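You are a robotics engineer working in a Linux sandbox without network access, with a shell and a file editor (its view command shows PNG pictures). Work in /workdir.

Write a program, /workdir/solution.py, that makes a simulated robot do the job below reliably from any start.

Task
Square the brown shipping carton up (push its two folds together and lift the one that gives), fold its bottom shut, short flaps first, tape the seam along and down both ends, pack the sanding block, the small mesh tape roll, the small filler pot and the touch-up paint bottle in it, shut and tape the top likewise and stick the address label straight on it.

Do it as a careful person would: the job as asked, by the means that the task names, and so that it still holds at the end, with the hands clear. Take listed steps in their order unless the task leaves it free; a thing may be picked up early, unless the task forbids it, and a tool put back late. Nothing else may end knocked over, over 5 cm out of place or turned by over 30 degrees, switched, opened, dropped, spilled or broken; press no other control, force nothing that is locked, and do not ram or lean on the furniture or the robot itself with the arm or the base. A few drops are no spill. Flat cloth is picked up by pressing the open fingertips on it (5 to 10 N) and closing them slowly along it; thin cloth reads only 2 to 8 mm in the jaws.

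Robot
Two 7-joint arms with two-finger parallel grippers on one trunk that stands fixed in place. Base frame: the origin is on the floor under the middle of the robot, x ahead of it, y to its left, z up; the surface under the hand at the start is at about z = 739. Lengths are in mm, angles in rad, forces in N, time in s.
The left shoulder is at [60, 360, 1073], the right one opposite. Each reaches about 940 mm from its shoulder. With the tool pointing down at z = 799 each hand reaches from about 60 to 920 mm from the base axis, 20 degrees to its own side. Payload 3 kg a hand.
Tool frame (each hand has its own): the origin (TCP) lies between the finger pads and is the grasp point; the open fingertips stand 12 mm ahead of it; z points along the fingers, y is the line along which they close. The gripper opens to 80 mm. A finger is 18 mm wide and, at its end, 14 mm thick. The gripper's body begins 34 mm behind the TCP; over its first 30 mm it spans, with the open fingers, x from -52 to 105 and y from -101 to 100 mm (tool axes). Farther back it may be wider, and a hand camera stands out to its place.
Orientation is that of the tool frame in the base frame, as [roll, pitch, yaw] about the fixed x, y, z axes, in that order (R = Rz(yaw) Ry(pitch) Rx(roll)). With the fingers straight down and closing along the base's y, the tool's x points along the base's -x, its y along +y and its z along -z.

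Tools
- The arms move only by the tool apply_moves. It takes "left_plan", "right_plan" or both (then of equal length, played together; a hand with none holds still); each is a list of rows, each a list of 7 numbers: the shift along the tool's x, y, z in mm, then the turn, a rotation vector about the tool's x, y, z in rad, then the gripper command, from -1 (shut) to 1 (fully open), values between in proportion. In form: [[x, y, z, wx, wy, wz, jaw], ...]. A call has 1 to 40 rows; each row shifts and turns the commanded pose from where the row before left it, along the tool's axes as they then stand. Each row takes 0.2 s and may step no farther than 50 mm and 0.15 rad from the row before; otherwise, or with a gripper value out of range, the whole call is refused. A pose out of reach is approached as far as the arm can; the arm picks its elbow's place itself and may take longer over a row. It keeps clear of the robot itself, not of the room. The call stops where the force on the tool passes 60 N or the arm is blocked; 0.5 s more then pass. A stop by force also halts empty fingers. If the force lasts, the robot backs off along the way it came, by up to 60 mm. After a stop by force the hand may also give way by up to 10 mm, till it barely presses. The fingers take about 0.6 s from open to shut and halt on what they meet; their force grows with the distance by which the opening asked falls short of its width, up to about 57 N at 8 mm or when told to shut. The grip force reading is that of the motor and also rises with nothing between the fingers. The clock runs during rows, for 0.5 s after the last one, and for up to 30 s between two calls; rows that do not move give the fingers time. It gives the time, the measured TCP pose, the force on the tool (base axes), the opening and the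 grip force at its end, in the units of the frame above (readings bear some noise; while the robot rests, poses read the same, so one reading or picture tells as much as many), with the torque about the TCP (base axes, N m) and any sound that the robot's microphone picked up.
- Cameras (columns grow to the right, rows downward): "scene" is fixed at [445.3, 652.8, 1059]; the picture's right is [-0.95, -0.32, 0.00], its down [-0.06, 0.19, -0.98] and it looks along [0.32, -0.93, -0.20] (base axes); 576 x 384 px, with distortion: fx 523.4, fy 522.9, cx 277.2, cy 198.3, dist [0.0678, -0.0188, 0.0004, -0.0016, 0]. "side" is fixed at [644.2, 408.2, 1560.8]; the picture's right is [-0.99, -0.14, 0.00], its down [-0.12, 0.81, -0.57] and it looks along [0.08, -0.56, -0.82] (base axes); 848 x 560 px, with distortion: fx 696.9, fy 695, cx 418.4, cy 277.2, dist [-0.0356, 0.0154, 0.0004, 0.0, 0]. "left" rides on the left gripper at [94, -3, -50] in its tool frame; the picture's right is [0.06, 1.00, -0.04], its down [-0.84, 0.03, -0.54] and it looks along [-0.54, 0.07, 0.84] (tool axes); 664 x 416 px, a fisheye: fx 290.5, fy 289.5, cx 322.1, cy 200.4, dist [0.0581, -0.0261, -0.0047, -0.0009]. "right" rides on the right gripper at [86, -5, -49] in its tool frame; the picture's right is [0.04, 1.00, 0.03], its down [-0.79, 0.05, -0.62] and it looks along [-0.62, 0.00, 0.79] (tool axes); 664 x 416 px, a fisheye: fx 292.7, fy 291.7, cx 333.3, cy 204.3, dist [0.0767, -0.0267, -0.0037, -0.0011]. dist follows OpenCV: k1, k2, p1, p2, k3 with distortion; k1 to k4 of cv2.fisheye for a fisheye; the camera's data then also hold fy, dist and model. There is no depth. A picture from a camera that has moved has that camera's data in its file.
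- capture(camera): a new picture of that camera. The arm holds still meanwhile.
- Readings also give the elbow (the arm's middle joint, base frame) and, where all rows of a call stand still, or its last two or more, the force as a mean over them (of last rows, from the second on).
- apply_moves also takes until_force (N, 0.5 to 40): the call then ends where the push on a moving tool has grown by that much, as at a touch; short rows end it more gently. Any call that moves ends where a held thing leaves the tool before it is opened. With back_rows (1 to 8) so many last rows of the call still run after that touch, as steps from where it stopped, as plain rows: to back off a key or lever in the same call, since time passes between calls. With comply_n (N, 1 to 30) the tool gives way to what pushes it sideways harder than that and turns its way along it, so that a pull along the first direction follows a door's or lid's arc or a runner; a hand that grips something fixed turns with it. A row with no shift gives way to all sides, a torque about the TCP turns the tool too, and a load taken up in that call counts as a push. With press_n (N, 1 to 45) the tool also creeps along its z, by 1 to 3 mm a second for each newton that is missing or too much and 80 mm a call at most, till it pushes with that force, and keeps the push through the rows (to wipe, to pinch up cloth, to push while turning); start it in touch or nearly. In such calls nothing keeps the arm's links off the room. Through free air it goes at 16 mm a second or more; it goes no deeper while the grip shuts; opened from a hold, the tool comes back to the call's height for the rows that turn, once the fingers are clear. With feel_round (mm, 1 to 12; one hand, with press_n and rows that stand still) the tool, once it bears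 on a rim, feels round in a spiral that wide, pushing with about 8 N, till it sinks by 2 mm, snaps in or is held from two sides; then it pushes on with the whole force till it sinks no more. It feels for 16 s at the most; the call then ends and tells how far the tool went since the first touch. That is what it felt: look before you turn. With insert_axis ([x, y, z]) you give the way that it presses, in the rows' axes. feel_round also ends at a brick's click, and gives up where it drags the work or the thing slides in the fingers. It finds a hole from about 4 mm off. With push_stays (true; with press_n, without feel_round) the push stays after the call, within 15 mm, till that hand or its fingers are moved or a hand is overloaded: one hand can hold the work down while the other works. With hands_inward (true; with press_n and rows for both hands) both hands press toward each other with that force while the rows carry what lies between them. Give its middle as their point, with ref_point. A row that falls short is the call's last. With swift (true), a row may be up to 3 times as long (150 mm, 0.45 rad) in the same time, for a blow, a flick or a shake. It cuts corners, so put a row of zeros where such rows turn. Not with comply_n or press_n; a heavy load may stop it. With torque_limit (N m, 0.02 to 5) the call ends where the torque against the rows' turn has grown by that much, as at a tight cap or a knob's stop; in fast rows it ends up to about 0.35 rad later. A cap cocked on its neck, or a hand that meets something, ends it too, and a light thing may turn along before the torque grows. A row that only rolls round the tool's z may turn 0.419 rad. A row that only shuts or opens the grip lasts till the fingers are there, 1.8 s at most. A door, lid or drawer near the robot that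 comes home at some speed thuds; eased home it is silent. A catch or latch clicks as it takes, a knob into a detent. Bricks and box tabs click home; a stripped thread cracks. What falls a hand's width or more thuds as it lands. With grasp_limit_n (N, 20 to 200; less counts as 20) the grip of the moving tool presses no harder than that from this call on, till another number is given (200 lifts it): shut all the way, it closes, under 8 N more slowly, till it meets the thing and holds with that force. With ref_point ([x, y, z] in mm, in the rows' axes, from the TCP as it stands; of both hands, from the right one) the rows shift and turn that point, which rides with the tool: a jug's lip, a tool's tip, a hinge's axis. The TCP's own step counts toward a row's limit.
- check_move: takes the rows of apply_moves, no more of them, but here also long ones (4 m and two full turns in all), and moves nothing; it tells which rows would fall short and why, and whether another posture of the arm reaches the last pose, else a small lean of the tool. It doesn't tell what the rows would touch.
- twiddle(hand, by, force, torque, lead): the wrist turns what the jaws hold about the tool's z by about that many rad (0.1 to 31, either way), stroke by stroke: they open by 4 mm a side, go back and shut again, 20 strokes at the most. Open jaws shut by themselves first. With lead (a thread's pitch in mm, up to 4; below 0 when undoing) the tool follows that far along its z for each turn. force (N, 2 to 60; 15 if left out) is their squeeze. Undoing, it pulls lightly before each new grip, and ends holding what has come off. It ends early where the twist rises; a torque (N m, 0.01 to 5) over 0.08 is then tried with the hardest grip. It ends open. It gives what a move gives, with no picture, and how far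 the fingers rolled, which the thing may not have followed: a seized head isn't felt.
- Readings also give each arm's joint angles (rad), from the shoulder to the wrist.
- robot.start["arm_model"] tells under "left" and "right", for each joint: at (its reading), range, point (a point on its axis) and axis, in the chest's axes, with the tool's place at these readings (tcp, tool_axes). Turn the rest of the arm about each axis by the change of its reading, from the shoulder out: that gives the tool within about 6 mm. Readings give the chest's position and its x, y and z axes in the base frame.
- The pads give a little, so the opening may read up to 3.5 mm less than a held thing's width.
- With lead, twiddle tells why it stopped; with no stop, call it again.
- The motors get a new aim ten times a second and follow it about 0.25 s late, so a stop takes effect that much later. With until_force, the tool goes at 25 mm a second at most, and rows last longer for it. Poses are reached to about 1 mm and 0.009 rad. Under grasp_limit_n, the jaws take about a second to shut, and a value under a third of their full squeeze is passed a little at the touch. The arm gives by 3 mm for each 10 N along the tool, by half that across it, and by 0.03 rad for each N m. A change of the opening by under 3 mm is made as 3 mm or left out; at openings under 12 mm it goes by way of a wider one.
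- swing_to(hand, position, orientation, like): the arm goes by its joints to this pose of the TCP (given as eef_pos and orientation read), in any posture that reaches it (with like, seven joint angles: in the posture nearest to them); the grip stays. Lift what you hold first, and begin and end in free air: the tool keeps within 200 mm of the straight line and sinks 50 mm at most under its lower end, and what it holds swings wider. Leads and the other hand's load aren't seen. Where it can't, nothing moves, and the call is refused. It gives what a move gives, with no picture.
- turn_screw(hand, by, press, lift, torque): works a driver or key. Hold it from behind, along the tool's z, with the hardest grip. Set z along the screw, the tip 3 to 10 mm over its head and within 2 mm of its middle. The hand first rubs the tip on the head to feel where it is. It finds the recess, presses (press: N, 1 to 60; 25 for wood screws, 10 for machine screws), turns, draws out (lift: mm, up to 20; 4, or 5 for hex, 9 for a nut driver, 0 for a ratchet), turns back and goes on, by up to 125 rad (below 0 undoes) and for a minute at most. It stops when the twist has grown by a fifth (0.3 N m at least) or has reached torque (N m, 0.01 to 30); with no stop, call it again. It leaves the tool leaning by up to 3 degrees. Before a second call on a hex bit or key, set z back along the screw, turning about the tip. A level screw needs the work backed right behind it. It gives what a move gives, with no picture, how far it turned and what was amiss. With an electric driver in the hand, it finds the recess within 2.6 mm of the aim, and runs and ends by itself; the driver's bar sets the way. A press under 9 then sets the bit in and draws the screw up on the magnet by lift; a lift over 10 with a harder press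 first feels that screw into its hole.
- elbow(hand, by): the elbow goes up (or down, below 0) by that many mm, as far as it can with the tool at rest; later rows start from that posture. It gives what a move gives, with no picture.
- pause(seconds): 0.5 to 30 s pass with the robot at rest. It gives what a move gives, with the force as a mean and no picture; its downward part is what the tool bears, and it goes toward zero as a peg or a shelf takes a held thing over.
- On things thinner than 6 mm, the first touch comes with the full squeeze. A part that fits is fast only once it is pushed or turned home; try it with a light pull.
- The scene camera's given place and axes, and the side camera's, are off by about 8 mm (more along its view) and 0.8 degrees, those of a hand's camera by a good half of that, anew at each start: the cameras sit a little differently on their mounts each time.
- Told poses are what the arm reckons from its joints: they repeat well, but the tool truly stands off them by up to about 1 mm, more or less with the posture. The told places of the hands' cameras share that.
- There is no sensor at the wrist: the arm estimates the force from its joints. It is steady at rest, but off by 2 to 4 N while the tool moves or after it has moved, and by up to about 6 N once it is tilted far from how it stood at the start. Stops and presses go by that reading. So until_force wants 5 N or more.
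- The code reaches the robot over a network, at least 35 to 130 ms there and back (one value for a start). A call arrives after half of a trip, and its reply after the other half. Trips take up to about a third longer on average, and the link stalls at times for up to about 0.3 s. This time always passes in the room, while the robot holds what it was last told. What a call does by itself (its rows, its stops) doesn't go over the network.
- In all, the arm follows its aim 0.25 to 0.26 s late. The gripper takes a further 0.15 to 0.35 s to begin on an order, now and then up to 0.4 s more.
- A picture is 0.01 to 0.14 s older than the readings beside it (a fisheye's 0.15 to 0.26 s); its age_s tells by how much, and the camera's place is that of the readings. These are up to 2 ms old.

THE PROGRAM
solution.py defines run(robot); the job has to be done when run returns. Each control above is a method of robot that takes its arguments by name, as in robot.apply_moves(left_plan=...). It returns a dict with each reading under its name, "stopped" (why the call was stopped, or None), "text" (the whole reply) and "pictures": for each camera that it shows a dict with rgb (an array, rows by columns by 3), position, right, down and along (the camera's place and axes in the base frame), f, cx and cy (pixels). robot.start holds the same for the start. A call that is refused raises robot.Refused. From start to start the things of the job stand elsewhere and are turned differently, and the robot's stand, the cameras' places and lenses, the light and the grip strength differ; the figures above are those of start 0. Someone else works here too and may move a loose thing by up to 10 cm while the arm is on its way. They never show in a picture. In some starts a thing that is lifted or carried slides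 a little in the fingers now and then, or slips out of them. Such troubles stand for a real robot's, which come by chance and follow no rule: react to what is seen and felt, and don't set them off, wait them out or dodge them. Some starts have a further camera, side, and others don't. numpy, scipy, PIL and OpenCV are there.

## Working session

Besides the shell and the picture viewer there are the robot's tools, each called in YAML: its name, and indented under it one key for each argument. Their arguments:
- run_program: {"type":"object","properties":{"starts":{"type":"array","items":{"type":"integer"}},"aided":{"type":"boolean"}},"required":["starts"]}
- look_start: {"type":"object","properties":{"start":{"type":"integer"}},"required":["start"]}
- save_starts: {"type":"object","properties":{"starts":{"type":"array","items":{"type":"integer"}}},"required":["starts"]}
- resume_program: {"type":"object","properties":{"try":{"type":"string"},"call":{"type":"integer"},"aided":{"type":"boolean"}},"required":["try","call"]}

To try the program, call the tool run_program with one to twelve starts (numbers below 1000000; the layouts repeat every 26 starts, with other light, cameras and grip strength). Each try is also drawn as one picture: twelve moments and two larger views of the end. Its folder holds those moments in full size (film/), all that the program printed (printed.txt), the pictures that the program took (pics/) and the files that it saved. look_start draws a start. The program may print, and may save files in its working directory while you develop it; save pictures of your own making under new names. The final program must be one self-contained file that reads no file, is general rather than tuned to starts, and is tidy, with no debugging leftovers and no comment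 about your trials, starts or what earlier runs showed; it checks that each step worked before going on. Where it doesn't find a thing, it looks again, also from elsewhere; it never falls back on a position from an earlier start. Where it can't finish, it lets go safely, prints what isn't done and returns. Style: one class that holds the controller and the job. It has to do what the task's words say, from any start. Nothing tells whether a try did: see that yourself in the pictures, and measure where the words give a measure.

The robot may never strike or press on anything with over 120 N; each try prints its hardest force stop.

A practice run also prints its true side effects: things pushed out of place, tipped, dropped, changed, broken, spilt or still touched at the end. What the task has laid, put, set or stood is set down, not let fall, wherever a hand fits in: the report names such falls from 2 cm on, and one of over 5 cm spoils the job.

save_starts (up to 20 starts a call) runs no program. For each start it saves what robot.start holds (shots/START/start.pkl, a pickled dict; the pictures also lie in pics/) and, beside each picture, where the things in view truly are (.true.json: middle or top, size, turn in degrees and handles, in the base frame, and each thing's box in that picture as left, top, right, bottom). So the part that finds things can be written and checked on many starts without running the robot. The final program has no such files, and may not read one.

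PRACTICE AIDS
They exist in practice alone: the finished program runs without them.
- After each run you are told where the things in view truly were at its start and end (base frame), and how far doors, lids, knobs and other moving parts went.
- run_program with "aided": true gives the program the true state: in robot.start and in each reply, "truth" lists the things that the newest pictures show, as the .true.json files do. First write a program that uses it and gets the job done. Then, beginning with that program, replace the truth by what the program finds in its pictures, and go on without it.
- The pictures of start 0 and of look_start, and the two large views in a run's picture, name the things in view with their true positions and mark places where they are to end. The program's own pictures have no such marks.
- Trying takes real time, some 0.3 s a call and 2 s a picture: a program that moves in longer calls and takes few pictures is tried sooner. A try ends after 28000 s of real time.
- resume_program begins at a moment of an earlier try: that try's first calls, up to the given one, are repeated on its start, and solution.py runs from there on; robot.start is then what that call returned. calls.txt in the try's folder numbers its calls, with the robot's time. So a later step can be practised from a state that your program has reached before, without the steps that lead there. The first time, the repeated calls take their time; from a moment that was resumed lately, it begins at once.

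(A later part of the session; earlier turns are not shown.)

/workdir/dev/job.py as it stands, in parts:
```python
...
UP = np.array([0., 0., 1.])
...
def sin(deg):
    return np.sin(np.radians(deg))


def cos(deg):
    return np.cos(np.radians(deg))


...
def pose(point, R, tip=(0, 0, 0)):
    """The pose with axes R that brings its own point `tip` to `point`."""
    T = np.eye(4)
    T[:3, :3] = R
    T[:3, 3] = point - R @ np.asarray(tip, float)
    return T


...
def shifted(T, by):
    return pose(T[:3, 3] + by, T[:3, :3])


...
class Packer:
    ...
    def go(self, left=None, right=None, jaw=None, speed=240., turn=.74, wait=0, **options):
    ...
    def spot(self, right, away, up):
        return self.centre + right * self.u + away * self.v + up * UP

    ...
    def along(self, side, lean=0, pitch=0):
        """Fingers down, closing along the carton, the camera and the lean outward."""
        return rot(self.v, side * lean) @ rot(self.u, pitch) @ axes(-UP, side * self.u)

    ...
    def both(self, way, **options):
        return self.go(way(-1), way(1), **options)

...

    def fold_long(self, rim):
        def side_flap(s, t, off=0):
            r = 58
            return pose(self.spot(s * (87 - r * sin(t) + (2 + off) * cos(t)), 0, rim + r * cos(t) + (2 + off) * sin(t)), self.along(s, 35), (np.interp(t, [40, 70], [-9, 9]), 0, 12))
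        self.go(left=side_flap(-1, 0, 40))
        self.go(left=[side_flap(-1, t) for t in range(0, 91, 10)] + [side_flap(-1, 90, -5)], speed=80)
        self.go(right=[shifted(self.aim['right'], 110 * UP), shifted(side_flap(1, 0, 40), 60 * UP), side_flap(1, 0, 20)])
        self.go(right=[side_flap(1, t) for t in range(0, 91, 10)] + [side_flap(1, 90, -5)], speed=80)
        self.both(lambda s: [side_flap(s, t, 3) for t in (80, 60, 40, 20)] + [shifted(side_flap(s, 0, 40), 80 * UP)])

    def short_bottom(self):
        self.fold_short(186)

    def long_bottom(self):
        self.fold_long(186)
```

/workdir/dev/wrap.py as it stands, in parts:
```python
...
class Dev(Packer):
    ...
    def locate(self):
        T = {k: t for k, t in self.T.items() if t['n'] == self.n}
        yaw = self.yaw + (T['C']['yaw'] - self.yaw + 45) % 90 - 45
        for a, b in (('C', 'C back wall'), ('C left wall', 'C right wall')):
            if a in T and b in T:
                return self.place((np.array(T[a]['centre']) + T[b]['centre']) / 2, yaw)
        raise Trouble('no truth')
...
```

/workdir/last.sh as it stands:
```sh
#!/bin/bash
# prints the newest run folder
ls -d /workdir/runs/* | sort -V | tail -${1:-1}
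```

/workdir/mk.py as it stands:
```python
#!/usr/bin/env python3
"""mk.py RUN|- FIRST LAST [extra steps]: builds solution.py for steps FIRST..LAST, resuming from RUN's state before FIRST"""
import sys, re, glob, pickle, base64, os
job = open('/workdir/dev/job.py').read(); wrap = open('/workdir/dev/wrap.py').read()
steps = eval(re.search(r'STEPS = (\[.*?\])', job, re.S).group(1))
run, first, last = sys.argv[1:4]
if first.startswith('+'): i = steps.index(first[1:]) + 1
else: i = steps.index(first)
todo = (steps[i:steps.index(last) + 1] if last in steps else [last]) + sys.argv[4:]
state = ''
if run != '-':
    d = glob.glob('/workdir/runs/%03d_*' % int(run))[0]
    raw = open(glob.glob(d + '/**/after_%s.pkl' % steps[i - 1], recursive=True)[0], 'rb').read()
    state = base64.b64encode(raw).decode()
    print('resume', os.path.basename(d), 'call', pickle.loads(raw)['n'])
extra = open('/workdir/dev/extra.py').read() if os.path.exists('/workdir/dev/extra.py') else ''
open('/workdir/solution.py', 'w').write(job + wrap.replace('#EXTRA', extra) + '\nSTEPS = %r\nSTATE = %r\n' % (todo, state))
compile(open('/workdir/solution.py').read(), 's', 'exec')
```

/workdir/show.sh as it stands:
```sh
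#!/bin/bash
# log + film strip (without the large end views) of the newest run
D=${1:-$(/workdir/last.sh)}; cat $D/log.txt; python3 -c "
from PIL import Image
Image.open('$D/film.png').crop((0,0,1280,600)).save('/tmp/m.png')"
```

resume_program:
  try: "018_start8"
  call: 19
  aided: true

```text
start 8: the program ran to its end; ended at 79 s after 13 calls; force stops 1, the hardest at 71 N; side effects: owner carton left bottom is still touched; owner carton back bottom is still touched; owner carton front bottom is still touched; picture: runs/022_start8/film.png
truly, at the start (base frame, mm): brown shipping carton middle [670.0, -77.0, 737.0], turned -107.0 degrees; sanding block middle [687.0, 216.0, 754.0], turned 61.0 degrees; brown shipping carton inside top [628.0, -64.0, 824.0], turned -107.0 degrees; small mesh tape roll middle [688.0, 297.0, 765.0], turned -178.0 degrees; small filler pot middle [836.0, 300.0, 767.0], turned -134.0 degrees; touch-up paint bottle middle [812.0, 216.0, 775.0], turned 78.0 degrees; address label middle [884.0, -267.0, 810.0], turned -86.0 degrees; brown shipping carton back bottom flap middle [530.0, -211.0, 747.0], turned to 0.0 degrees (shut 90.0, open 0.0); touch-up goods board middle [763.0, 259.0, 741.0], turned -96.0 degrees; brown shipping carton back wall middle [620.0, -239.0, 747.0], turned to 178.0 degrees (shut 90.0, open 0.0); brown shipping carton left bottom flap middle [595.0, -17.0, 744.0], turned to 0.0 degrees (shut 90.0, open 0.0); brown shipping carton back top flap middle [710.0, -267.0, 747.0], turned to 0.0 degrees (shut 90.0, open 0.0); brown shipping carton front bottom flap middle [581.0, -49.0, 737.0], turned to 0.0 degrees (shut 90.0, open 0.0); brown shipping carton left wall middle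 [681.0, -43.0, 744.0], turned to 2.0 degrees (shut 90.0, open 0.0); brown shipping carton front top flap middle [760.0, -105.0, 737.0], turned to 0.0 degrees (shut 90.0, open 0.0); red tape gun middle [702.0, -464.0, 764.0], turned -39.0 degrees
truly, at the end (base frame, mm): brown shipping carton middle [679.0, -95.0, 872.0], turned 155.0 degrees; sanding block middle [687.0, 216.0, 754.0], turned 61.0 degrees; brown shipping carton inside top [643.0, -174.0, 916.0], turned 155.0 degrees; small mesh tape roll middle [688.0, 297.0, 765.0], turned -178.0 degrees; small filler pot middle [836.0, 300.0, 767.0], turned -134.0 degrees; touch-up paint bottle middle [812.0, 216.0, 775.0], turned 78.0 degrees; address label middle [884.0, -267.0, 810.0], turned -86.0 degrees; brown shipping carton front bottom flap middle [678.0, -99.0, 965.0], turned to 4.9 degrees (shut 90.0, open 0.0); brown shipping carton right bottom flap middle [568.0, -140.0, 935.0], turned to 67.0 degrees (shut 90.0, open 0.0); brown shipping carton left bottom flap middle [718.0, -209.0, 937.0], turned to 64.2 degrees (shut 90.0, open 0.0); brown shipping carton back bottom flap middle [608.0, -249.0, 965.0], turned to 5.6 degrees (shut 90.0, open 0.0); brown shipping carton back wall middle [606.0, -253.0, 872.0], turned to 90.2 degrees (shut 90.0, open 0.0); brown shipping carton right wall middle [532.0, -123.0, 872.0], turned to 89.8 degrees (shut 90.0, open 0.0); brown shipping carton left wall middle [753.0, -225.0, 872.0], turned to 89.8 degrees (shut 90.0, open 0.0); brown shipping carton front top flap middle [678.0, -97.0, 778.0], turned to 2.7 degrees (shut 90.0, open 0.0); brown shipping carton back top flap middle [606.0, -253.0, 778.0], turned to -0.6 degrees (shut 90.0, open 0.0)
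truly, parts that move: brown shipping carton back bottom flap turns from 90 (shut) to 0 (open) degrees: 0 at the start, -1.5 to 20.2 on the way, 5.6 at the end; brown shipping carton back wall turns from 90 (shut) to 0 (open) degrees: 178 at the start, 90.2 to 178 on the way, 90.2 at the end; brown shipping carton left bottom flap turns from 90 (shut) to 0 (open) degrees: 0 at the start, 0 to 97.4 on the way, 64.2 at the end; brown shipping carton back top flap turns from 90 (shut) to 0 (open) degrees: 0 at the start, -0.9 to 4.8 on the way, -0.6 at the end; brown shipping carton front bottom flap turns from 90 (shut) to 0 (open) degrees: 0 at the start, -7 to 11.5 on the way, 4.9 at the end; brown shipping carton left wall turns from 90 (shut) to 0 (open) degrees: 2 at the start, 2 to 89.8 on the way, 89.8 at the end; brown shipping carton front top flap turns from 90 (shut) to 0 (open) degrees: 0 at the start, -4 to 3 on the way, 2.7 at the end; brown shipping carton right bottom flap turns from 90 (shut) to 0 (open) degrees: 0.2 at the start, 0.2 to 99.9 on the way, 67 at the end
```

```bash
cd /workdir && ./show.sh
```

```text
== short_bottom t=46
20 fold_short:203 L 1,-2,-1 R -1,0,-3 | c=0,-19,136 yaw0 tilt90 th81 b:47/0/-7/0 t:/1/0/0  
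21 fold_short:205 L 1,1,0 R -2,0,0 | c=0,0,136 yaw0 tilt90 th81 b:47/0/-7/0 t:/1/0/0  
22 fold_short:206 L 1,1,0 R 0,-2,8 | c=-12,-4,136 yaw-6 tilt90 th88 b:97/0/-2/0 t:/1/0/0  
23 fold_short:207 L -1,-5,6 R 0,6,4 | c=-15,17,136 yaw-9 tilt90 th89 b:97/100/-1/1 t:/1/0/0  
24 fold_short:208 L 0,-1,-1 R -1,0,0 | c=-16,20,136 yaw-8 tilt90 th87 b:55/57/-1/-1 t:/1/1/0  
25 fold_short:210 L 0,-1,-1 R -1,0,0 | c=0,0,136 yaw0 tilt90 th87 b:55/57/-1/-1 t:/1/1/0  
26 fold_short:211 L -1,-2,5 R 0,1,0 | c=2,8,136 yaw-1 tilt90 th88 b:55/90/-1/-2 t:/1/1/0  
27 fold_short:212 L 0,-1,3 R 0,0,3 | c=2,8,136 yaw-1 tilt90 th88 b:90/90/-1/-2 t:/1/0/1  
28 fold_short:213 L 0,-1,-1 R 0,-1,3 | c=2,8,136 yaw-1 tilt90 th88 b:90/90/-1/-2 t:/1/1/1  
== long_bottom t=68
29 fold_long:219 L 0,-2,0 R 0,0,4 | c=2,9,136 yaw-2 tilt90 th88 b:90/90/-1/-2 t:/1/1/0  
30 fold_long:220 L -12,-2,3 R 10,-1,5 | c=65,8,136 yaw0 tilt90 th88 b:90/89/12/20 t:/1/-4/5  
31 fold_long:221 L -1,-1,-1 R -1,1,-2 | c=115,5,136 yaw1 tilt90 th90 b:63/61/4/4 t:/1/0/1  
32 fold_long:222 L -5,-2,0 R 4,-3,12 | c=52,8,136 yaw0 tilt90 th90 b:64/67/5/6 t:/1/3/-1  MISS right 14,7,36 0.08 q [-1.9 -0.4  2.1  2.1  1.2  0.8 -1.7]
      right joints allow a turn about the tool's z of: [3.84, -1.92] stops so far: 1, the hardest at 71 N stopped in row 12 (right hand): the force on the tool passed its limit at 71 N (the readings are from after the stop); the commanded pose is now the measured one stopped in row 12 (right hand): the force on the tool passed its limit
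TROUBLE strict
```

```bash
cd /workdir && python3 - <<'EOF'
s=open('dev/job.py').read()
a=s.index("    def fold_long(self"); b=s.index("    def short_bottom(self")
s=s[:a]+'''    def fold_long(self, rim):
        def side_flap(s, t, off=0):
            r = np.interp(t, [0, 45, 70], [80, 52, 45])
            return pose(self.spot(s * (87 - r * sin(t) + (2 + off) * cos(t)), 0, rim + r * cos(t) + (2 + off) * sin(t)), self.along(s, 30), (np.interp(t, [50, 70], [-9, 9]), 0, 12))
        self.locate()
        self.go(left=side_flap(-1, 0, 30))
        for ts in ((0, 5), (10, 15), (20, 30), (40, 50), (60, 70, 80, 90)):
            self.go(left=[side_flap(-1, t) for t in ts], speed=80)
        self.go(left=side_flap(-1, 90, -5))
        self.go(right=[shifted(self.aim['right'], 110 * UP), shifted(side_flap(1, 0, 40), 60 * UP), side_flap(1, 0, 20)])
        for ts in ((0, 5), (10, 15), (20, 30), (40, 50), (60, 70, 80, 90)):
            self.go(right=[side_flap(1, t) for t in ts], speed=80)
        self.go(right=side_flap(1, 90, -5))
        self.both(lambda s: [side_flap(s, t, 3) for t in (80, 60, 40, 20)] + [shifted(side_flap(s, 0, 40), 80 * UP)])

'''+s[b:]
open('dev/job.py','w').write(s)
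EOF
./mk.py 22 long_bottom long_bottom
```

```text
resume 022_start8 call 28
```

resume_program:
  try: "022_start8"
  call: 28
  aided: true

```text
start 8: the program ran to its end; ended at 86 s after 13 calls; force stops 0; side effects: owner carton back bottom is still touched; owner carton right bottom is still touched; owner carton front bottom is still touched; picture: runs/023_start8/film.png
truly, at the start (base frame, mm): brown shipping carton middle [670.0, -77.0, 737.0], turned -107.0 degrees; sanding block middle [687.0, 216.0, 754.0], turned 61.0 degrees; brown shipping carton inside top [628.0, -64.0, 824.0], turned -107.0 degrees; small mesh tape roll middle [688.0, 297.0, 765.0], turned -178.0 degrees; small filler pot middle [836.0, 300.0, 767.0], turned -134.0 degrees; touch-up paint bottle middle [812.0, 216.0, 775.0], turned 78.0 degrees; address label middle [884.0, -267.0, 810.0], turned -86.0 degrees; brown shipping carton back bottom flap middle [530.0, -211.0, 747.0], turned to 0.0 degrees (shut 90.0, open 0.0); touch-up goods board middle [763.0, 259.0, 741.0], turned -96.0 degrees; brown shipping carton back wall middle [620.0, -239.0, 747.0], turned to 178.0 degrees (shut 90.0, open 0.0); brown shipping carton left bottom flap middle [595.0, -17.0, 744.0], turned to 0.0 degrees (shut 90.0, open 0.0); brown shipping carton back top flap middle [710.0, -267.0, 747.0], turned to 0.0 degrees (shut 90.0, open 0.0); brown shipping carton front bottom flap middle [581.0, -49.0, 737.0], turned to 0.0 degrees (shut 90.0, open 0.0); brown shipping carton left wall middle [681.0, -43.0, 744.0], turned to 2.0 degrees (shut 90.0, open 0.0); brown shipping carton front top flap middle [760.0, -105.0, 737.0], turned to 0.0 degrees (shut 90.0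, open 0.0); red tape gun middle [702.0, -464.0, 764.0], turned -39.0 degrees
truly, at the end (base frame, mm): brown shipping carton middle [705.0, -120.0, 871.0], turned 147.0 degrees; sanding block middle [687.0, 216.0, 754.0], turned 61.0 degrees; brown shipping carton inside top [658.0, -192.0, 916.0], turned 147.0 degrees; small mesh tape roll middle [688.0, 297.0, 765.0], turned -178.0 degrees; small filler pot middle [836.0, 300.0, 767.0], turned -134.0 degrees; touch-up paint bottle middle [812.0, 216.0, 775.0], turned 78.0 degrees; address label middle [884.0, -267.0, 810.0], turned -86.0 degrees; brown shipping carton front bottom flap middle [704.0, -122.0, 965.0], turned to 3.0 degrees (shut 90.0, open 0.0); brown shipping carton right bottom flap middle [589.0, -147.0, 932.0], turned to 71.5 degrees (shut 90.0, open 0.0); brown shipping carton back bottom flap middle [610.0, -260.0, 965.0], turned to 5.2 degrees (shut 90.0, open 0.0); brown shipping carton left bottom flap middle [729.0, -239.0, 943.0], turned to 55.1 degrees (shut 90.0, open 0.0); brown shipping carton back wall middle [608.0, -263.0, 871.0], turned to 90.8 degrees (shut 90.0, open 0.0); brown shipping carton right wall middle [555.0, -124.0, 871.0], turned to 89.2 degrees (shut 90.0, open 0.0); brown shipping carton front top flap middle [702.0, -125.0, 778.0], turned to 8.8 degrees (shut 90.0, open 0.0); brown shipping carton left wall middle [758.0, -259.0, 871.0], turned to 89.2 degrees (shut 90.0, open 0.0); brown shipping carton right top flap middle [556.0, -125.0, 781.0], turned to 1.1 degrees (shut 90.0, open 0.0)
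truly, parts that move: brown shipping carton back bottom flap turns from 90 (shut) to 0 (open) degrees: 0 at the start, -1.5 to 15.5 on the way, 5.2 at the end; brown shipping carton back wall turns from 90 (shut) to 0 (open) degrees: 178 at the start, 90.7 to 178 on the way, 90.8 at the end; brown shipping carton left bottom flap turns from 90 (shut) to 0 (open) degrees: 0 at the start, 0 to 97.4 on the way, 55.1 at the end; brown shipping carton back top flap turns from 90 (shut) to 0 (open) degrees: 0 at the start, -7.5 to 10.7 on the way, -7.5 at the end; brown shipping carton front bottom flap turns from 90 (shut) to 0 (open) degrees: 0 at the start, -7 to 15 on the way, 3 at the end; brown shipping carton left wall turns from 90 (shut) to 0 (open) degrees: 2 at the start, 2 to 89.2 on the way, 89.2 at the end; brown shipping carton front top flap turns from 90 (shut) to 0 (open) degrees: 0 at the start, -1.8 to 8.8 on the way, 8.8 at the end; brown shipping carton right bottom flap turns from 90 (shut) to 0 (open) degrees: 0.2 at the start, 0.2 to 99.9 on the way, 71.5 at the end
```

```bash
cd /workdir && ./show.sh
```

```text
== long_bottom t=68
29 fold_long:220 L -1,-1,0 R 0,0,4 | c=0,0,136 yaw-1 tilt90 th88 b:90/90/-1/-2 t:/1/1/0  
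30 fold_long:222 L -2,-1,0 R 1,0,4 | c=0,0,136 yaw-1 tilt90 th88 b:90/90/4/-2 t:/1/1/1  
31 fold_long:222 L -5,-2,1 R 4,0,4 | c=1,0,136 yaw0 tilt90 th88 b:90/90/11/-2 t:/1/1/1  
32 fold_long:222 L -6,-1,2 R 5,0,4 | c=12,0,136 yaw0 tilt91 th88 b:90/90/15/-1 t:/1/1/6  
33 fold_long:222 L -7,-2,2 R 5,0,4 | c=26,0,136 yaw0 tilt91 th88 b:90/89/12/4 t:/1/1/11  
34 fold_long:222 L -10,-1,1 R 9,-1,7 | c=54,0,136 yaw0 tilt90 th88 b:89/89/7/15 t:/1/-2/6  
35 fold_long:223 L -11,-1,1 R 9,-1,6 | c=54,0,136 yaw0 tilt90 th88 b:89/89/7/16 t:/1/-2/7  
36 fold_long:224 L 0,-1,-1 R -2,1,-3 | c=140,17,136 yaw-6 tilt90 th88 b:58/59/1/1 t:/1/1/1  
37 fold_long:226 L 0,-1,-1 R 0,0,-3 | c=112,17,136 yaw-7 tilt90 th88 b:58/59/1/1 t:/1/1/1  
38 fold_long:226 L 0,-1,0 R -2,-2,-2 | c=96,18,136 yaw-7 tilt90 th88 b:55/59/1/1 t:/1/1/1  
39 fold_long:226 L -1,-1,0 R -1,0,-2 | c=80,19,136 yaw-6 tilt90 th88 b:55/59/1/1 t:/1/1/1  
40 fold_long:226 L -2,-2,-1 R 4,0,14 | c=71,20,136 yaw-8 tilt90 th89 b:55/63/3/4 t:/1/2/0  
41 fold_long:226 L -15,1,-4 R 14,-2,41 | c=60,22,136 yaw-7 tilt90 th89 b:55/72/3/5 t:/1/9/-8  MISS right 9,6,17 0.07 q [-1.9 -0.5  2.1  2.1  1.2  0.8 -1.6]
      right joints allow a turn about the tool's z of: [3.84, -1.92] 
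TROUBLE strict
```

```bash
cd /workdir && ls && cat dev/job.py
```

```text
dev
last.sh
mk.py
montage.py
pics
runs
shots
show.sh
solution.py
start0
import numpy as np
import cv2
from scipy.spatial.transform import Rotation

UP = np.array([0., 0., 1.])
HANDS = ('left', 'right')


def unit(v):
    v = np.asarray(v, float)
    return v / np.linalg.norm(v)


def sin(deg):
    return np.sin(np.radians(deg))


def cos(deg):
    return np.cos(np.radians(deg))


def rot(axis, deg):
    return Rotation.from_rotvec(unit(axis) * np.radians(deg)).as_matrix()


def pose(point, R, tip=(0, 0, 0)):
    """The pose with axes R that brings its own point `tip` to `point`."""
    T = np.eye(4)
    T[:3, :3] = R
    T[:3, 3] = point - R @ np.asarray(tip, float)
    return T


def axes(z, x):
    z = unit(z)
    x = unit(x - z * np.dot(x, z))
    return np.column_stack([x, np.cross(z, x), z])


def between(A, B, s):
    w = Rotation.from_matrix(A[:3, :3].T @ B[:3, :3]).as_rotvec()
    return pose(A[:3, 3] * (1 - s) + B[:3, 3] * s, A[:3, :3] @ Rotation.from_rotvec(w * s).as_matrix())


def shifted(T, by):
    return pose(T[:3, 3] + by, T[:3, :3])


def apart(A, B):
    return np.linalg.norm(A[:3, 3] - B[:3, 3]), Rotation.from_matrix(A[:3, :3].T @ B[:3, :3]).magnitude()


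class Trouble(Exception):
    pass


class Packer:
    STEPS = ['survey', 'square', 'brace', 'stand', 'short_bottom', 'long_bottom']

    def __init__(self, robot):
        self.robot = robot
        self.now = robot.start
        self.jaw = {h: 80. for h in HANDS}
        self.aim = {h: self.at(h) for h in HANDS}
        self.home = dict(self.aim)
        self.posture = {h: self.now[h + '_joint angles'] for h in HANDS}

    # ---- moving

    def call(self, name, **args):
        reply = getattr(self.robot, name)(**args)
        if 'left_eef_pos' in reply:
            self.now = reply
        return reply

    def at(self, hand):
        return pose(np.array(self.now[hand + '_eef_pos']), Rotation.from_euler('xyz', self.now[hand + '_orientation']).as_matrix())

    def force(self, hand):
        return np.array(self.now[hand + '_contact_force'])

    def gap(self, hand):
        return self.now[hand + '_finger_gap']

    def give(self, hand):
        return (self.at(hand) - self.aim[hand])[:3, 3]

    def go(self, left=None, right=None, jaw=None, speed=240., turn=.74, wait=0, **options):
        ways = {h: p if isinstance(p, list) else [p] for h, p in zip(HANDS, (left, right)) if p is not None}
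        for h in jaw or {}:
            self.jaw[h] = jaw[h]
            ways.setdefault(h, [self.aim[h]])
        count = max(map(len, ways.values()))
        track = {h: [self.aim[h]] for h in ways}
        for i in range(count):
            legs = {h: (track[h][-1], way[min(i, len(way) - 1)]) for h, way in ways.items()}
            far, angle = np.max([apart(*leg) for leg in legs.values()], axis=0)
            n = max(1, int(np.ceil(max(far / speed, angle / turn) * 5 - 1e-6)))
            for h, leg in legs.items():
                track[h] += [between(*leg, (k + 1) / n) for k in range(n)]
        rows = {}
        for h, way in track.items():
            way += way[-1:] * wait
            steps = [np.linalg.inv(A) @ B for A, B in zip(way, way[1:])]
            rows[h] = [[*map(float, D[:3, 3]), *map(float, Rotation.from_matrix(D[:3, :3]).as_rotvec()), self.jaw[h] / 40 - 1] for D in steps]
        for first in range(0, len(rows[h]), 40):
            stopped = self.call('apply_moves', **{h + '_plan': rows[h][first:first + 40] for h in rows}, **options)['stopped']
            if stopped:
                break
        for h, way in track.items():
            far, angle = apart(self.at(h), way[-1])
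            self.aim[h] = self.at(h) if stopped or far > 20 or angle > .12 else way[-1]
        return stopped

    def swing(self, hand, T):
        self.call('swing_to', hand=hand, position=T[:3, 3].tolist(), orientation=Rotation.from_matrix(T[:3, :3]).as_euler('xyz').tolist(), like=self.posture[hand])
        self.aim[hand] = T

    # ---- the carton's frame

    def place(self, centre, yaw):
        self.centre, self.yaw = np.array([centre[0], centre[1], self.table]), yaw
        self.v = np.array([cos(yaw), sin(yaw), 0])
        self.u = np.cross(self.v, UP)

    def spot(self, right, away, up):
        return self.centre + right * self.u + away * self.v + up * UP

    def across(self, lean=0, pitch=0):
        """Fingers down, closing across the carton; lean moves the wrist right, pitch toward the robot."""
        return rot(self.v, lean) @ rot(self.u, pitch) @ axes(-UP, -self.v)

    def along(self, side, lean=0, pitch=0):
        """Fingers down, closing along the carton, the camera and the lean outward."""
        return rot(self.v, side * lean) @ rot(self.u, pitch) @ axes(-UP, side * self.u)

    # ---- the job

    def square(self):
        def lifter(a, up, lean):
            return pose(self.spot(205 + a, 0, up), self.across(-lean), (0, 40, 12))

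        def stop(a, up, lean):
            return pose(self.spot(205 + a, 0, up), self.along(1, lean), (-9, 0, 12))

        def arc(t):
            slide = -np.interp(t, [12, 30, 60], [0, 35, 120])
            k = np.interp(t, [13, 25, 45], [8, 4, 3])
            lean = np.interp(t, [45, 65, 88], [-18, -2, 22])
            return (lifter(slide - 170 - (240 - k) * cos(t), 4 + (240 - k) * sin(t), np.interp(t, [13, 40], [7, 20])),
                    stop(slide + 4 * sin(t) - k * cos(t) + (2 if lean < -10 else 0), 1.5 + 18 * max(0, sin(lean)), lean))
        self.go([lifter(-422, 120, 7), lifter(-420, 12, 7), lifter(-420, 2.5, 7)], [stop(12, 120, -18), stop(10, 10, -18), stop(10, 1, -18)], jaw={'right': 50})
        for s, lift in ((4, 0), (5, 10), (7, 55), (10, 55), (12, 55)):
            self.go(lifter(-410 + s, 2.5 + lift, 7), stop(-s + 3, 1, -18), speed=40)
        self.go(*map(list, zip(*[arc(t) for t in range(15, 86, 5)])), speed=80)
        self.place(self.spot(205 - 227, 0, 0), self.yaw)

    def brace(self):
        def presser(a, up):
            return pose(self.spot(a, 5, up), self.along(1, 40), (9, 0, 12))

        def folder(t, off=0):
            r = 50
            return pose(self.spot(-5, -46 - r * cos(t) - (2 + off) * sin(t), 246 - r * sin(t) + (2 + off) * cos(t)), self.along(-1, 0, 40), (0, -40, 12))
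        R = self.aim['right']
        self.go(right=[shifted(R, 20 * self.u + 20 * UP), shifted(R, 50 * self.u + 120 * UP), presser(130, 275), presser(68, 275)])
        self.go(right=presser(68, 248 - 7), speed=60)
        L = self.aim['left']
        self.go(left=[shifted(L, 25 * UP), shifted(L, 60 * UP - 60 * self.u), shifted(folder(0, 40), -60 * self.u), folder(0, 20)])
        self.go(left=[folder(t) for t in range(0, 101, 10)], speed=80)
        self.go(left=[folder(t, 10) for t in range(100, 19, -20)] + [folder(0, 40), shifted(folder(0, 40), -150 * self.u)])
        self.go(right=[presser(50, 247), presser(50, 280), presser(170, 280)], speed=150)

    def clamp(self, side, out, up, turned, away=0):
        R = rot(self.u, -turned) @ axes(self.v * cos(68) - side * self.u * sin(68), -self.v)
        return pose(self.spot(side * (89 + out), away, up), R, (9, 0, 12))

    def both(self, way, **options):
        return self.go(way(-1), way(1), **options)

    def stand(self):
        self.both(lambda s: [self.clamp(s, 90, 250, 0), self.clamp(s, 50, 150, 0)], jaw={'left': 60, 'right': 60})
        self.both(lambda s: self.clamp(s, -5, 150, 0), speed=60)
        self.both(lambda s: [self.clamp(s, -5, 150 * cos(t) + 135.5 * sin(t) + 12, t, 15 * sin(t)) for t in range(0, 91, 15)])
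        self.both(lambda s: self.clamp(s, -5, 135.5, 90, 15), speed=60)
        self.both(lambda s: self.clamp(s, 30, 135.5, 90, 15), speed=60)
        self.both(lambda s: self.clamp(s, 60, 330, 90, -60))

    def fold_short(self, rim):
        hinge = rim - 4.5

        def near(a, t, off=0):
            r = 64
            return pose(self.spot(a, -122 + r * sin(t) - (2 + off) * cos(t), hinge + r * cos(t) + (2 + off) * sin(t)), self.along(-1, 8, 35), (0, np.interp(t, [45, 65], [54, 40]), 12))

        def far(t, off=0):
            r = 76
            return pose(self.spot(45, 122 - r * sin(t) + (2 + off) * cos(t), hinge + r * cos(t) + (2 + off) * sin(t)), self.along(1, 0), (0, -40, 12))

        def hook(t, off=0):
            r = 70
            return pose(self.spot(45, 122 - r * sin(t) + (2 + off) * cos(t), hinge + r * cos(t) + (2 + off) * sin(t)), self.along(1, 0, 0), (0, 40, 12))
        self.both(lambda s: pose(self.spot(s * 170, -100, rim + 150), self.across(s * 25)), jaw={'left': 80, 'right': 80})
        self.locate()
        self.go([shifted(near(20, 0, 50), 60 * UP), near(20, 0, 40)], [shifted(hook(45), 50 * UP - 40 * self.v), hook(45, 12)])
        self.go(right=[hook(t) for t in range(50, 91, 10)] + [hook(99)], speed=80)
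        self.go(left=[near(20, t) for t in range(0, 101, 10)], speed=80)
        self.go([near(20, t, 8) for t in (80, 60, 30)], [hook(70, 5), hook(45, 5), shifted(hook(45), 50 * UP - 40 * self.v)])
        self.locate()
        self.go(near(-28, 30), far(30))
        self.go(left=[near(-28, t) for t in range(40, 91, 10)], speed=80)
        self.go(right=[far(t) for t in range(30, 91, 10)], speed=80)
        self.go(left=[shifted(near(-28, 90, 10), -8 * self.v), shifted(near(-28, 90, 20), -105 * self.v), shifted(near(-28, 90, 60), -105 * self.v - 130 * self.u)])

    def fold_long(self, rim):
        def side_flap(s, t, off=0):
            r = np.interp(t, [0, 45, 70], [80, 52, 45])
            return pose(self.spot(s * (87 - r * sin(t) + (2 + off) * cos(t)), 0, rim + r * cos(t) + (2 + off) * sin(t)), self.along(s, 30), (np.interp(t, [50, 70], [-9, 9]), 0, 12))
        self.locate()
        self.go(left=side_flap(-1, 0, 30))
        for ts in ((0, 5), (10, 15), (20, 30), (40, 50), (60, 70, 80, 90)):
            self.go(left=[side_flap(-1, t) for t in ts], speed=80)
        self.go(left=side_flap(-1, 90, -5))
        self.go(right=[shifted(self.aim['right'], 110 * UP), shifted(side_flap(1, 0, 40), 60 * UP), side_flap(1, 0, 20)])
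        for ts in ((0, 5), (10, 15), (20, 30), (40, 50), (60, 70, 80, 90)):
            self.go(right=[side_flap(1, t) for t in ts], speed=80)
        self.go(right=side_flap(1, 90, -5))
        self.both(lambda s: [side_flap(s, t, 3) for t in (80, 60, 40, 20)] + [shifted(side_flap(s, 0, 40), 80 * UP)])

    def short_bottom(self):
        self.fold_short(186)

    def long_bottom(self):
        self.fold_long(186)
```

```bash
cd /workdir && cat dev/wrap.py && cat mk.py && cat show.sh last.sh && ls dev && ls runs 2>/dev/null | tail -30
```

```text
# ======== dev wrapper
import pickle, base64, sys, traceback
_log = open('log.txt', 'w')
np.set_printoptions(precision=1, suppress=True, linewidth=200)
def log(*a):
    print(*a, file=_log, flush=True)
def ints(x): return ','.join('%d' % round(float(a)) for a in x)

STRICT = True
class Dev(Packer):
    def __init__(self, robot):
        super().__init__(robot)
        self.n, self.T = 0, {}
        if STATE: self.__dict__.update(pickle.loads(base64.b64decode(STATE)))
        self.take(robot.start)

    def take(self, r):
        for t in r.get('truth') or []:
            t['n'] = self.n
            self.T[t['name'].replace('brown shipping carton', 'C')] = t

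    def call(self, name, **a):
        r = super().call(name, **a)
        self.n += 1
        self.take(r)
        if name == 'swing_to': self.line('swing', r['stopped'])
        for s in r['text'].split('\n'):
            if 'sound' in s.lower() or 'microphone' in s.lower(): log('   ', s[:150])
        return r

    def F(self): return np.array([self.u, self.v, UP]) if hasattr(self, 'u') else np.eye(3)

    def true(self):
        s = []; T = {k: t for k, t in self.T.items() if t['n'] == self.n}
        if not hasattr(self, 'u'): return ''
        for a, b in (('C', 'C back wall'), ('C left wall', 'C right wall')):
            if a in T and b in T:
                s.append('c=' + ints(self.F() @ ((np.array(T[a]['centre']) + T[b]['centre']) / 2 - self.centre))); break
        else:
            if 'C' in T: s.append('w=' + ints(self.F() @ (np.array(T['C']['centre']) - self.centre)))
        if 'C' in T: s.append('yaw%d tilt%d' % ((T['C']['yaw'] - self.yaw + 45) % 90 - 45, T['C']['tilt']))
        for k in ('C left wall', 'C right wall', 'C back wall'):
            if k in T: s.append('th%d' % round(180 - T[k]['now'] if 'back' in k else T[k]['now'])); break
        for e in ('bottom', 'top'):
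            s.append(e[0] + ':' + '/'.join('%d' % round(T[k]['now']) if k in T else '' for k in ('C %s %s flap' % (w, e) for w in ('left', 'right', 'front', 'back'))))
        return ' '.join(s) if T else ''

    def line(self, tag, stopped, extra=''):
        F = self.F()
        log(self.n, tag, 'L', ints(F @ self.force('left')), 'R', ints(F @ self.force('right')), '|', self.true(), extra, (stopped or '')[:70])

    def go(self, left=None, right=None, **k):
        s = super().go(left, right, **k)
        extra = ''
        for h, p in zip(HANDS, (left, right)):
            if p is not None:
                p = p[-1] if isinstance(p, list) else p
                far, ang = apart(self.at(h), p)
                if (far > 12 or ang > .07) and 'until_force' not in k: extra += ' MISS %s %s %.2f q %s' % (h, ints(self.F() @ (self.at(h) - p)[:3, 3]), ang, np.array(self.now[h + '_joint angles']))
        if extra: extra += '\n      ' + ' '.join(x for x in self.now['text'].split('\n') if not x.startswith(('left_', 'right_', 'chest', 'time_s')))[:330]
        f = sys._getframe(1)
        while f.f_code.co_name in ('both', '<lambda>', 'move'): f = f.f_back
        self.line('%s:%d' % (f.f_code.co_name, f.f_lineno), s, extra)
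        if STRICT and (extra or (s and 'limit' in s)): raise Trouble('strict')
        return s

    def survey(self):
        C = self.T['C']
        self.table = C['foot_top_z'][0] + .5
        self.place(C['centre'], C['yaw'] + 90)
        self.place(self.spot(85, 0, 0), self.yaw)

    def locate(self):
        T = {k: t for k, t in self.T.items() if t['n'] == self.n}
        yaw = self.yaw + (T['C']['yaw'] - self.yaw + 45) % 90 - 45
        for a, b in (('C', 'C back wall'), ('C left wall', 'C right wall')):
            if a in T and b in T:
                return self.place((np.array(T[a]['centre']) + T[b]['centre']) / 2, yaw)
        raise Trouble('no truth')
#EXTRA

def run(robot):
    d = Dev(robot)
    for s in STEPS:
        log('==', s, 't=%d' % d.now['time_s'])
        try:
            getattr(d, s)()
        except Trouble as e:
            log('TROUBLE', e); break
        except Exception:
            log('\n'.join(x[:160] for x in traceback.format_exc().split('\n') if '^^' not in x and '~~' not in x and 'robot_link' not in x)[-700:]); break
        pickle.dump({k: v for k, v in d.__dict__.items() if k not in ('robot', 'now')}, open('after_%s.pkl' % s, 'wb'))
#!/usr/bin/env python3
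"""mk.py RUN|- FIRST LAST [extra steps]: builds solution.py for steps FIRST..LAST, resuming from RUN's state before FIRST"""
import sys, re, glob, pickle, base64, os
job = open('/workdir/dev/job.py').read(); wrap = open('/workdir/dev/wrap.py').read()
steps = eval(re.search(r'STEPS = (\[.*?\])', job, re.S).group(1))
run, first, last = sys.argv[1:4]
if first.startswith('+'): i = steps.index(first[1:]) + 1
else: i = steps.index(first)
todo = (steps[i:steps.index(last) + 1] if last in steps else [last]) + sys.argv[4:]
state = ''
if run != '-':
    d = glob.glob('/workdir/runs/%03d_*' % int(run))[0]
    raw = open(glob.glob(d + '/**/after_%s.pkl' % steps[i - 1], recursive=True)[0], 'rb').read()
    state = base64.b64encode(raw).decode()
    print('resume', os.path.basename(d), 'call', pickle.loads(raw)['n'])
extra = open('/workdir/dev/extra.py').read() if os.path.exists('/workdir/dev/extra.py') else ''
open('/workdir/solution.py', 'w').write(job + wrap.replace('#EXTRA', extra) + '\nSTEPS = %r\nSTATE = %r\n' % (todo, state))
compile(open('/workdir/solution.py').read(), 's', 'exec')
#!/bin/bash
# log + film strip (without the large end views) of the newest run
D=${1:-$(/workdir/last.sh)}; cat $D/log.txt; python3 -c "
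from PIL import Image
Image.open('$D/film.png').crop((0,0,1280,600)).save('/tmp/m.png')"
#!/bin/bash
# prints the newest run folder
ls -d /workdir/runs/* | sort -V | tail -${1:-1}
base.py
cam.py
e1.py
e2.py
e3.py
e4.py
e5.py
e6.py
e7.py
e8.py
e9.py
h6.py
job.py
k1.py
kin.py
wrap.py
002_start0
003_start12
004_start12
005_start12
006_start8
007_start8
008_start8
009_start8
010_start8
011_start8
012_start8
013_start8
014_start8
015_start8
016_start8
017_start8
018_start8
019_start8
020_start8
021_start8
022_start8
023_start8
```

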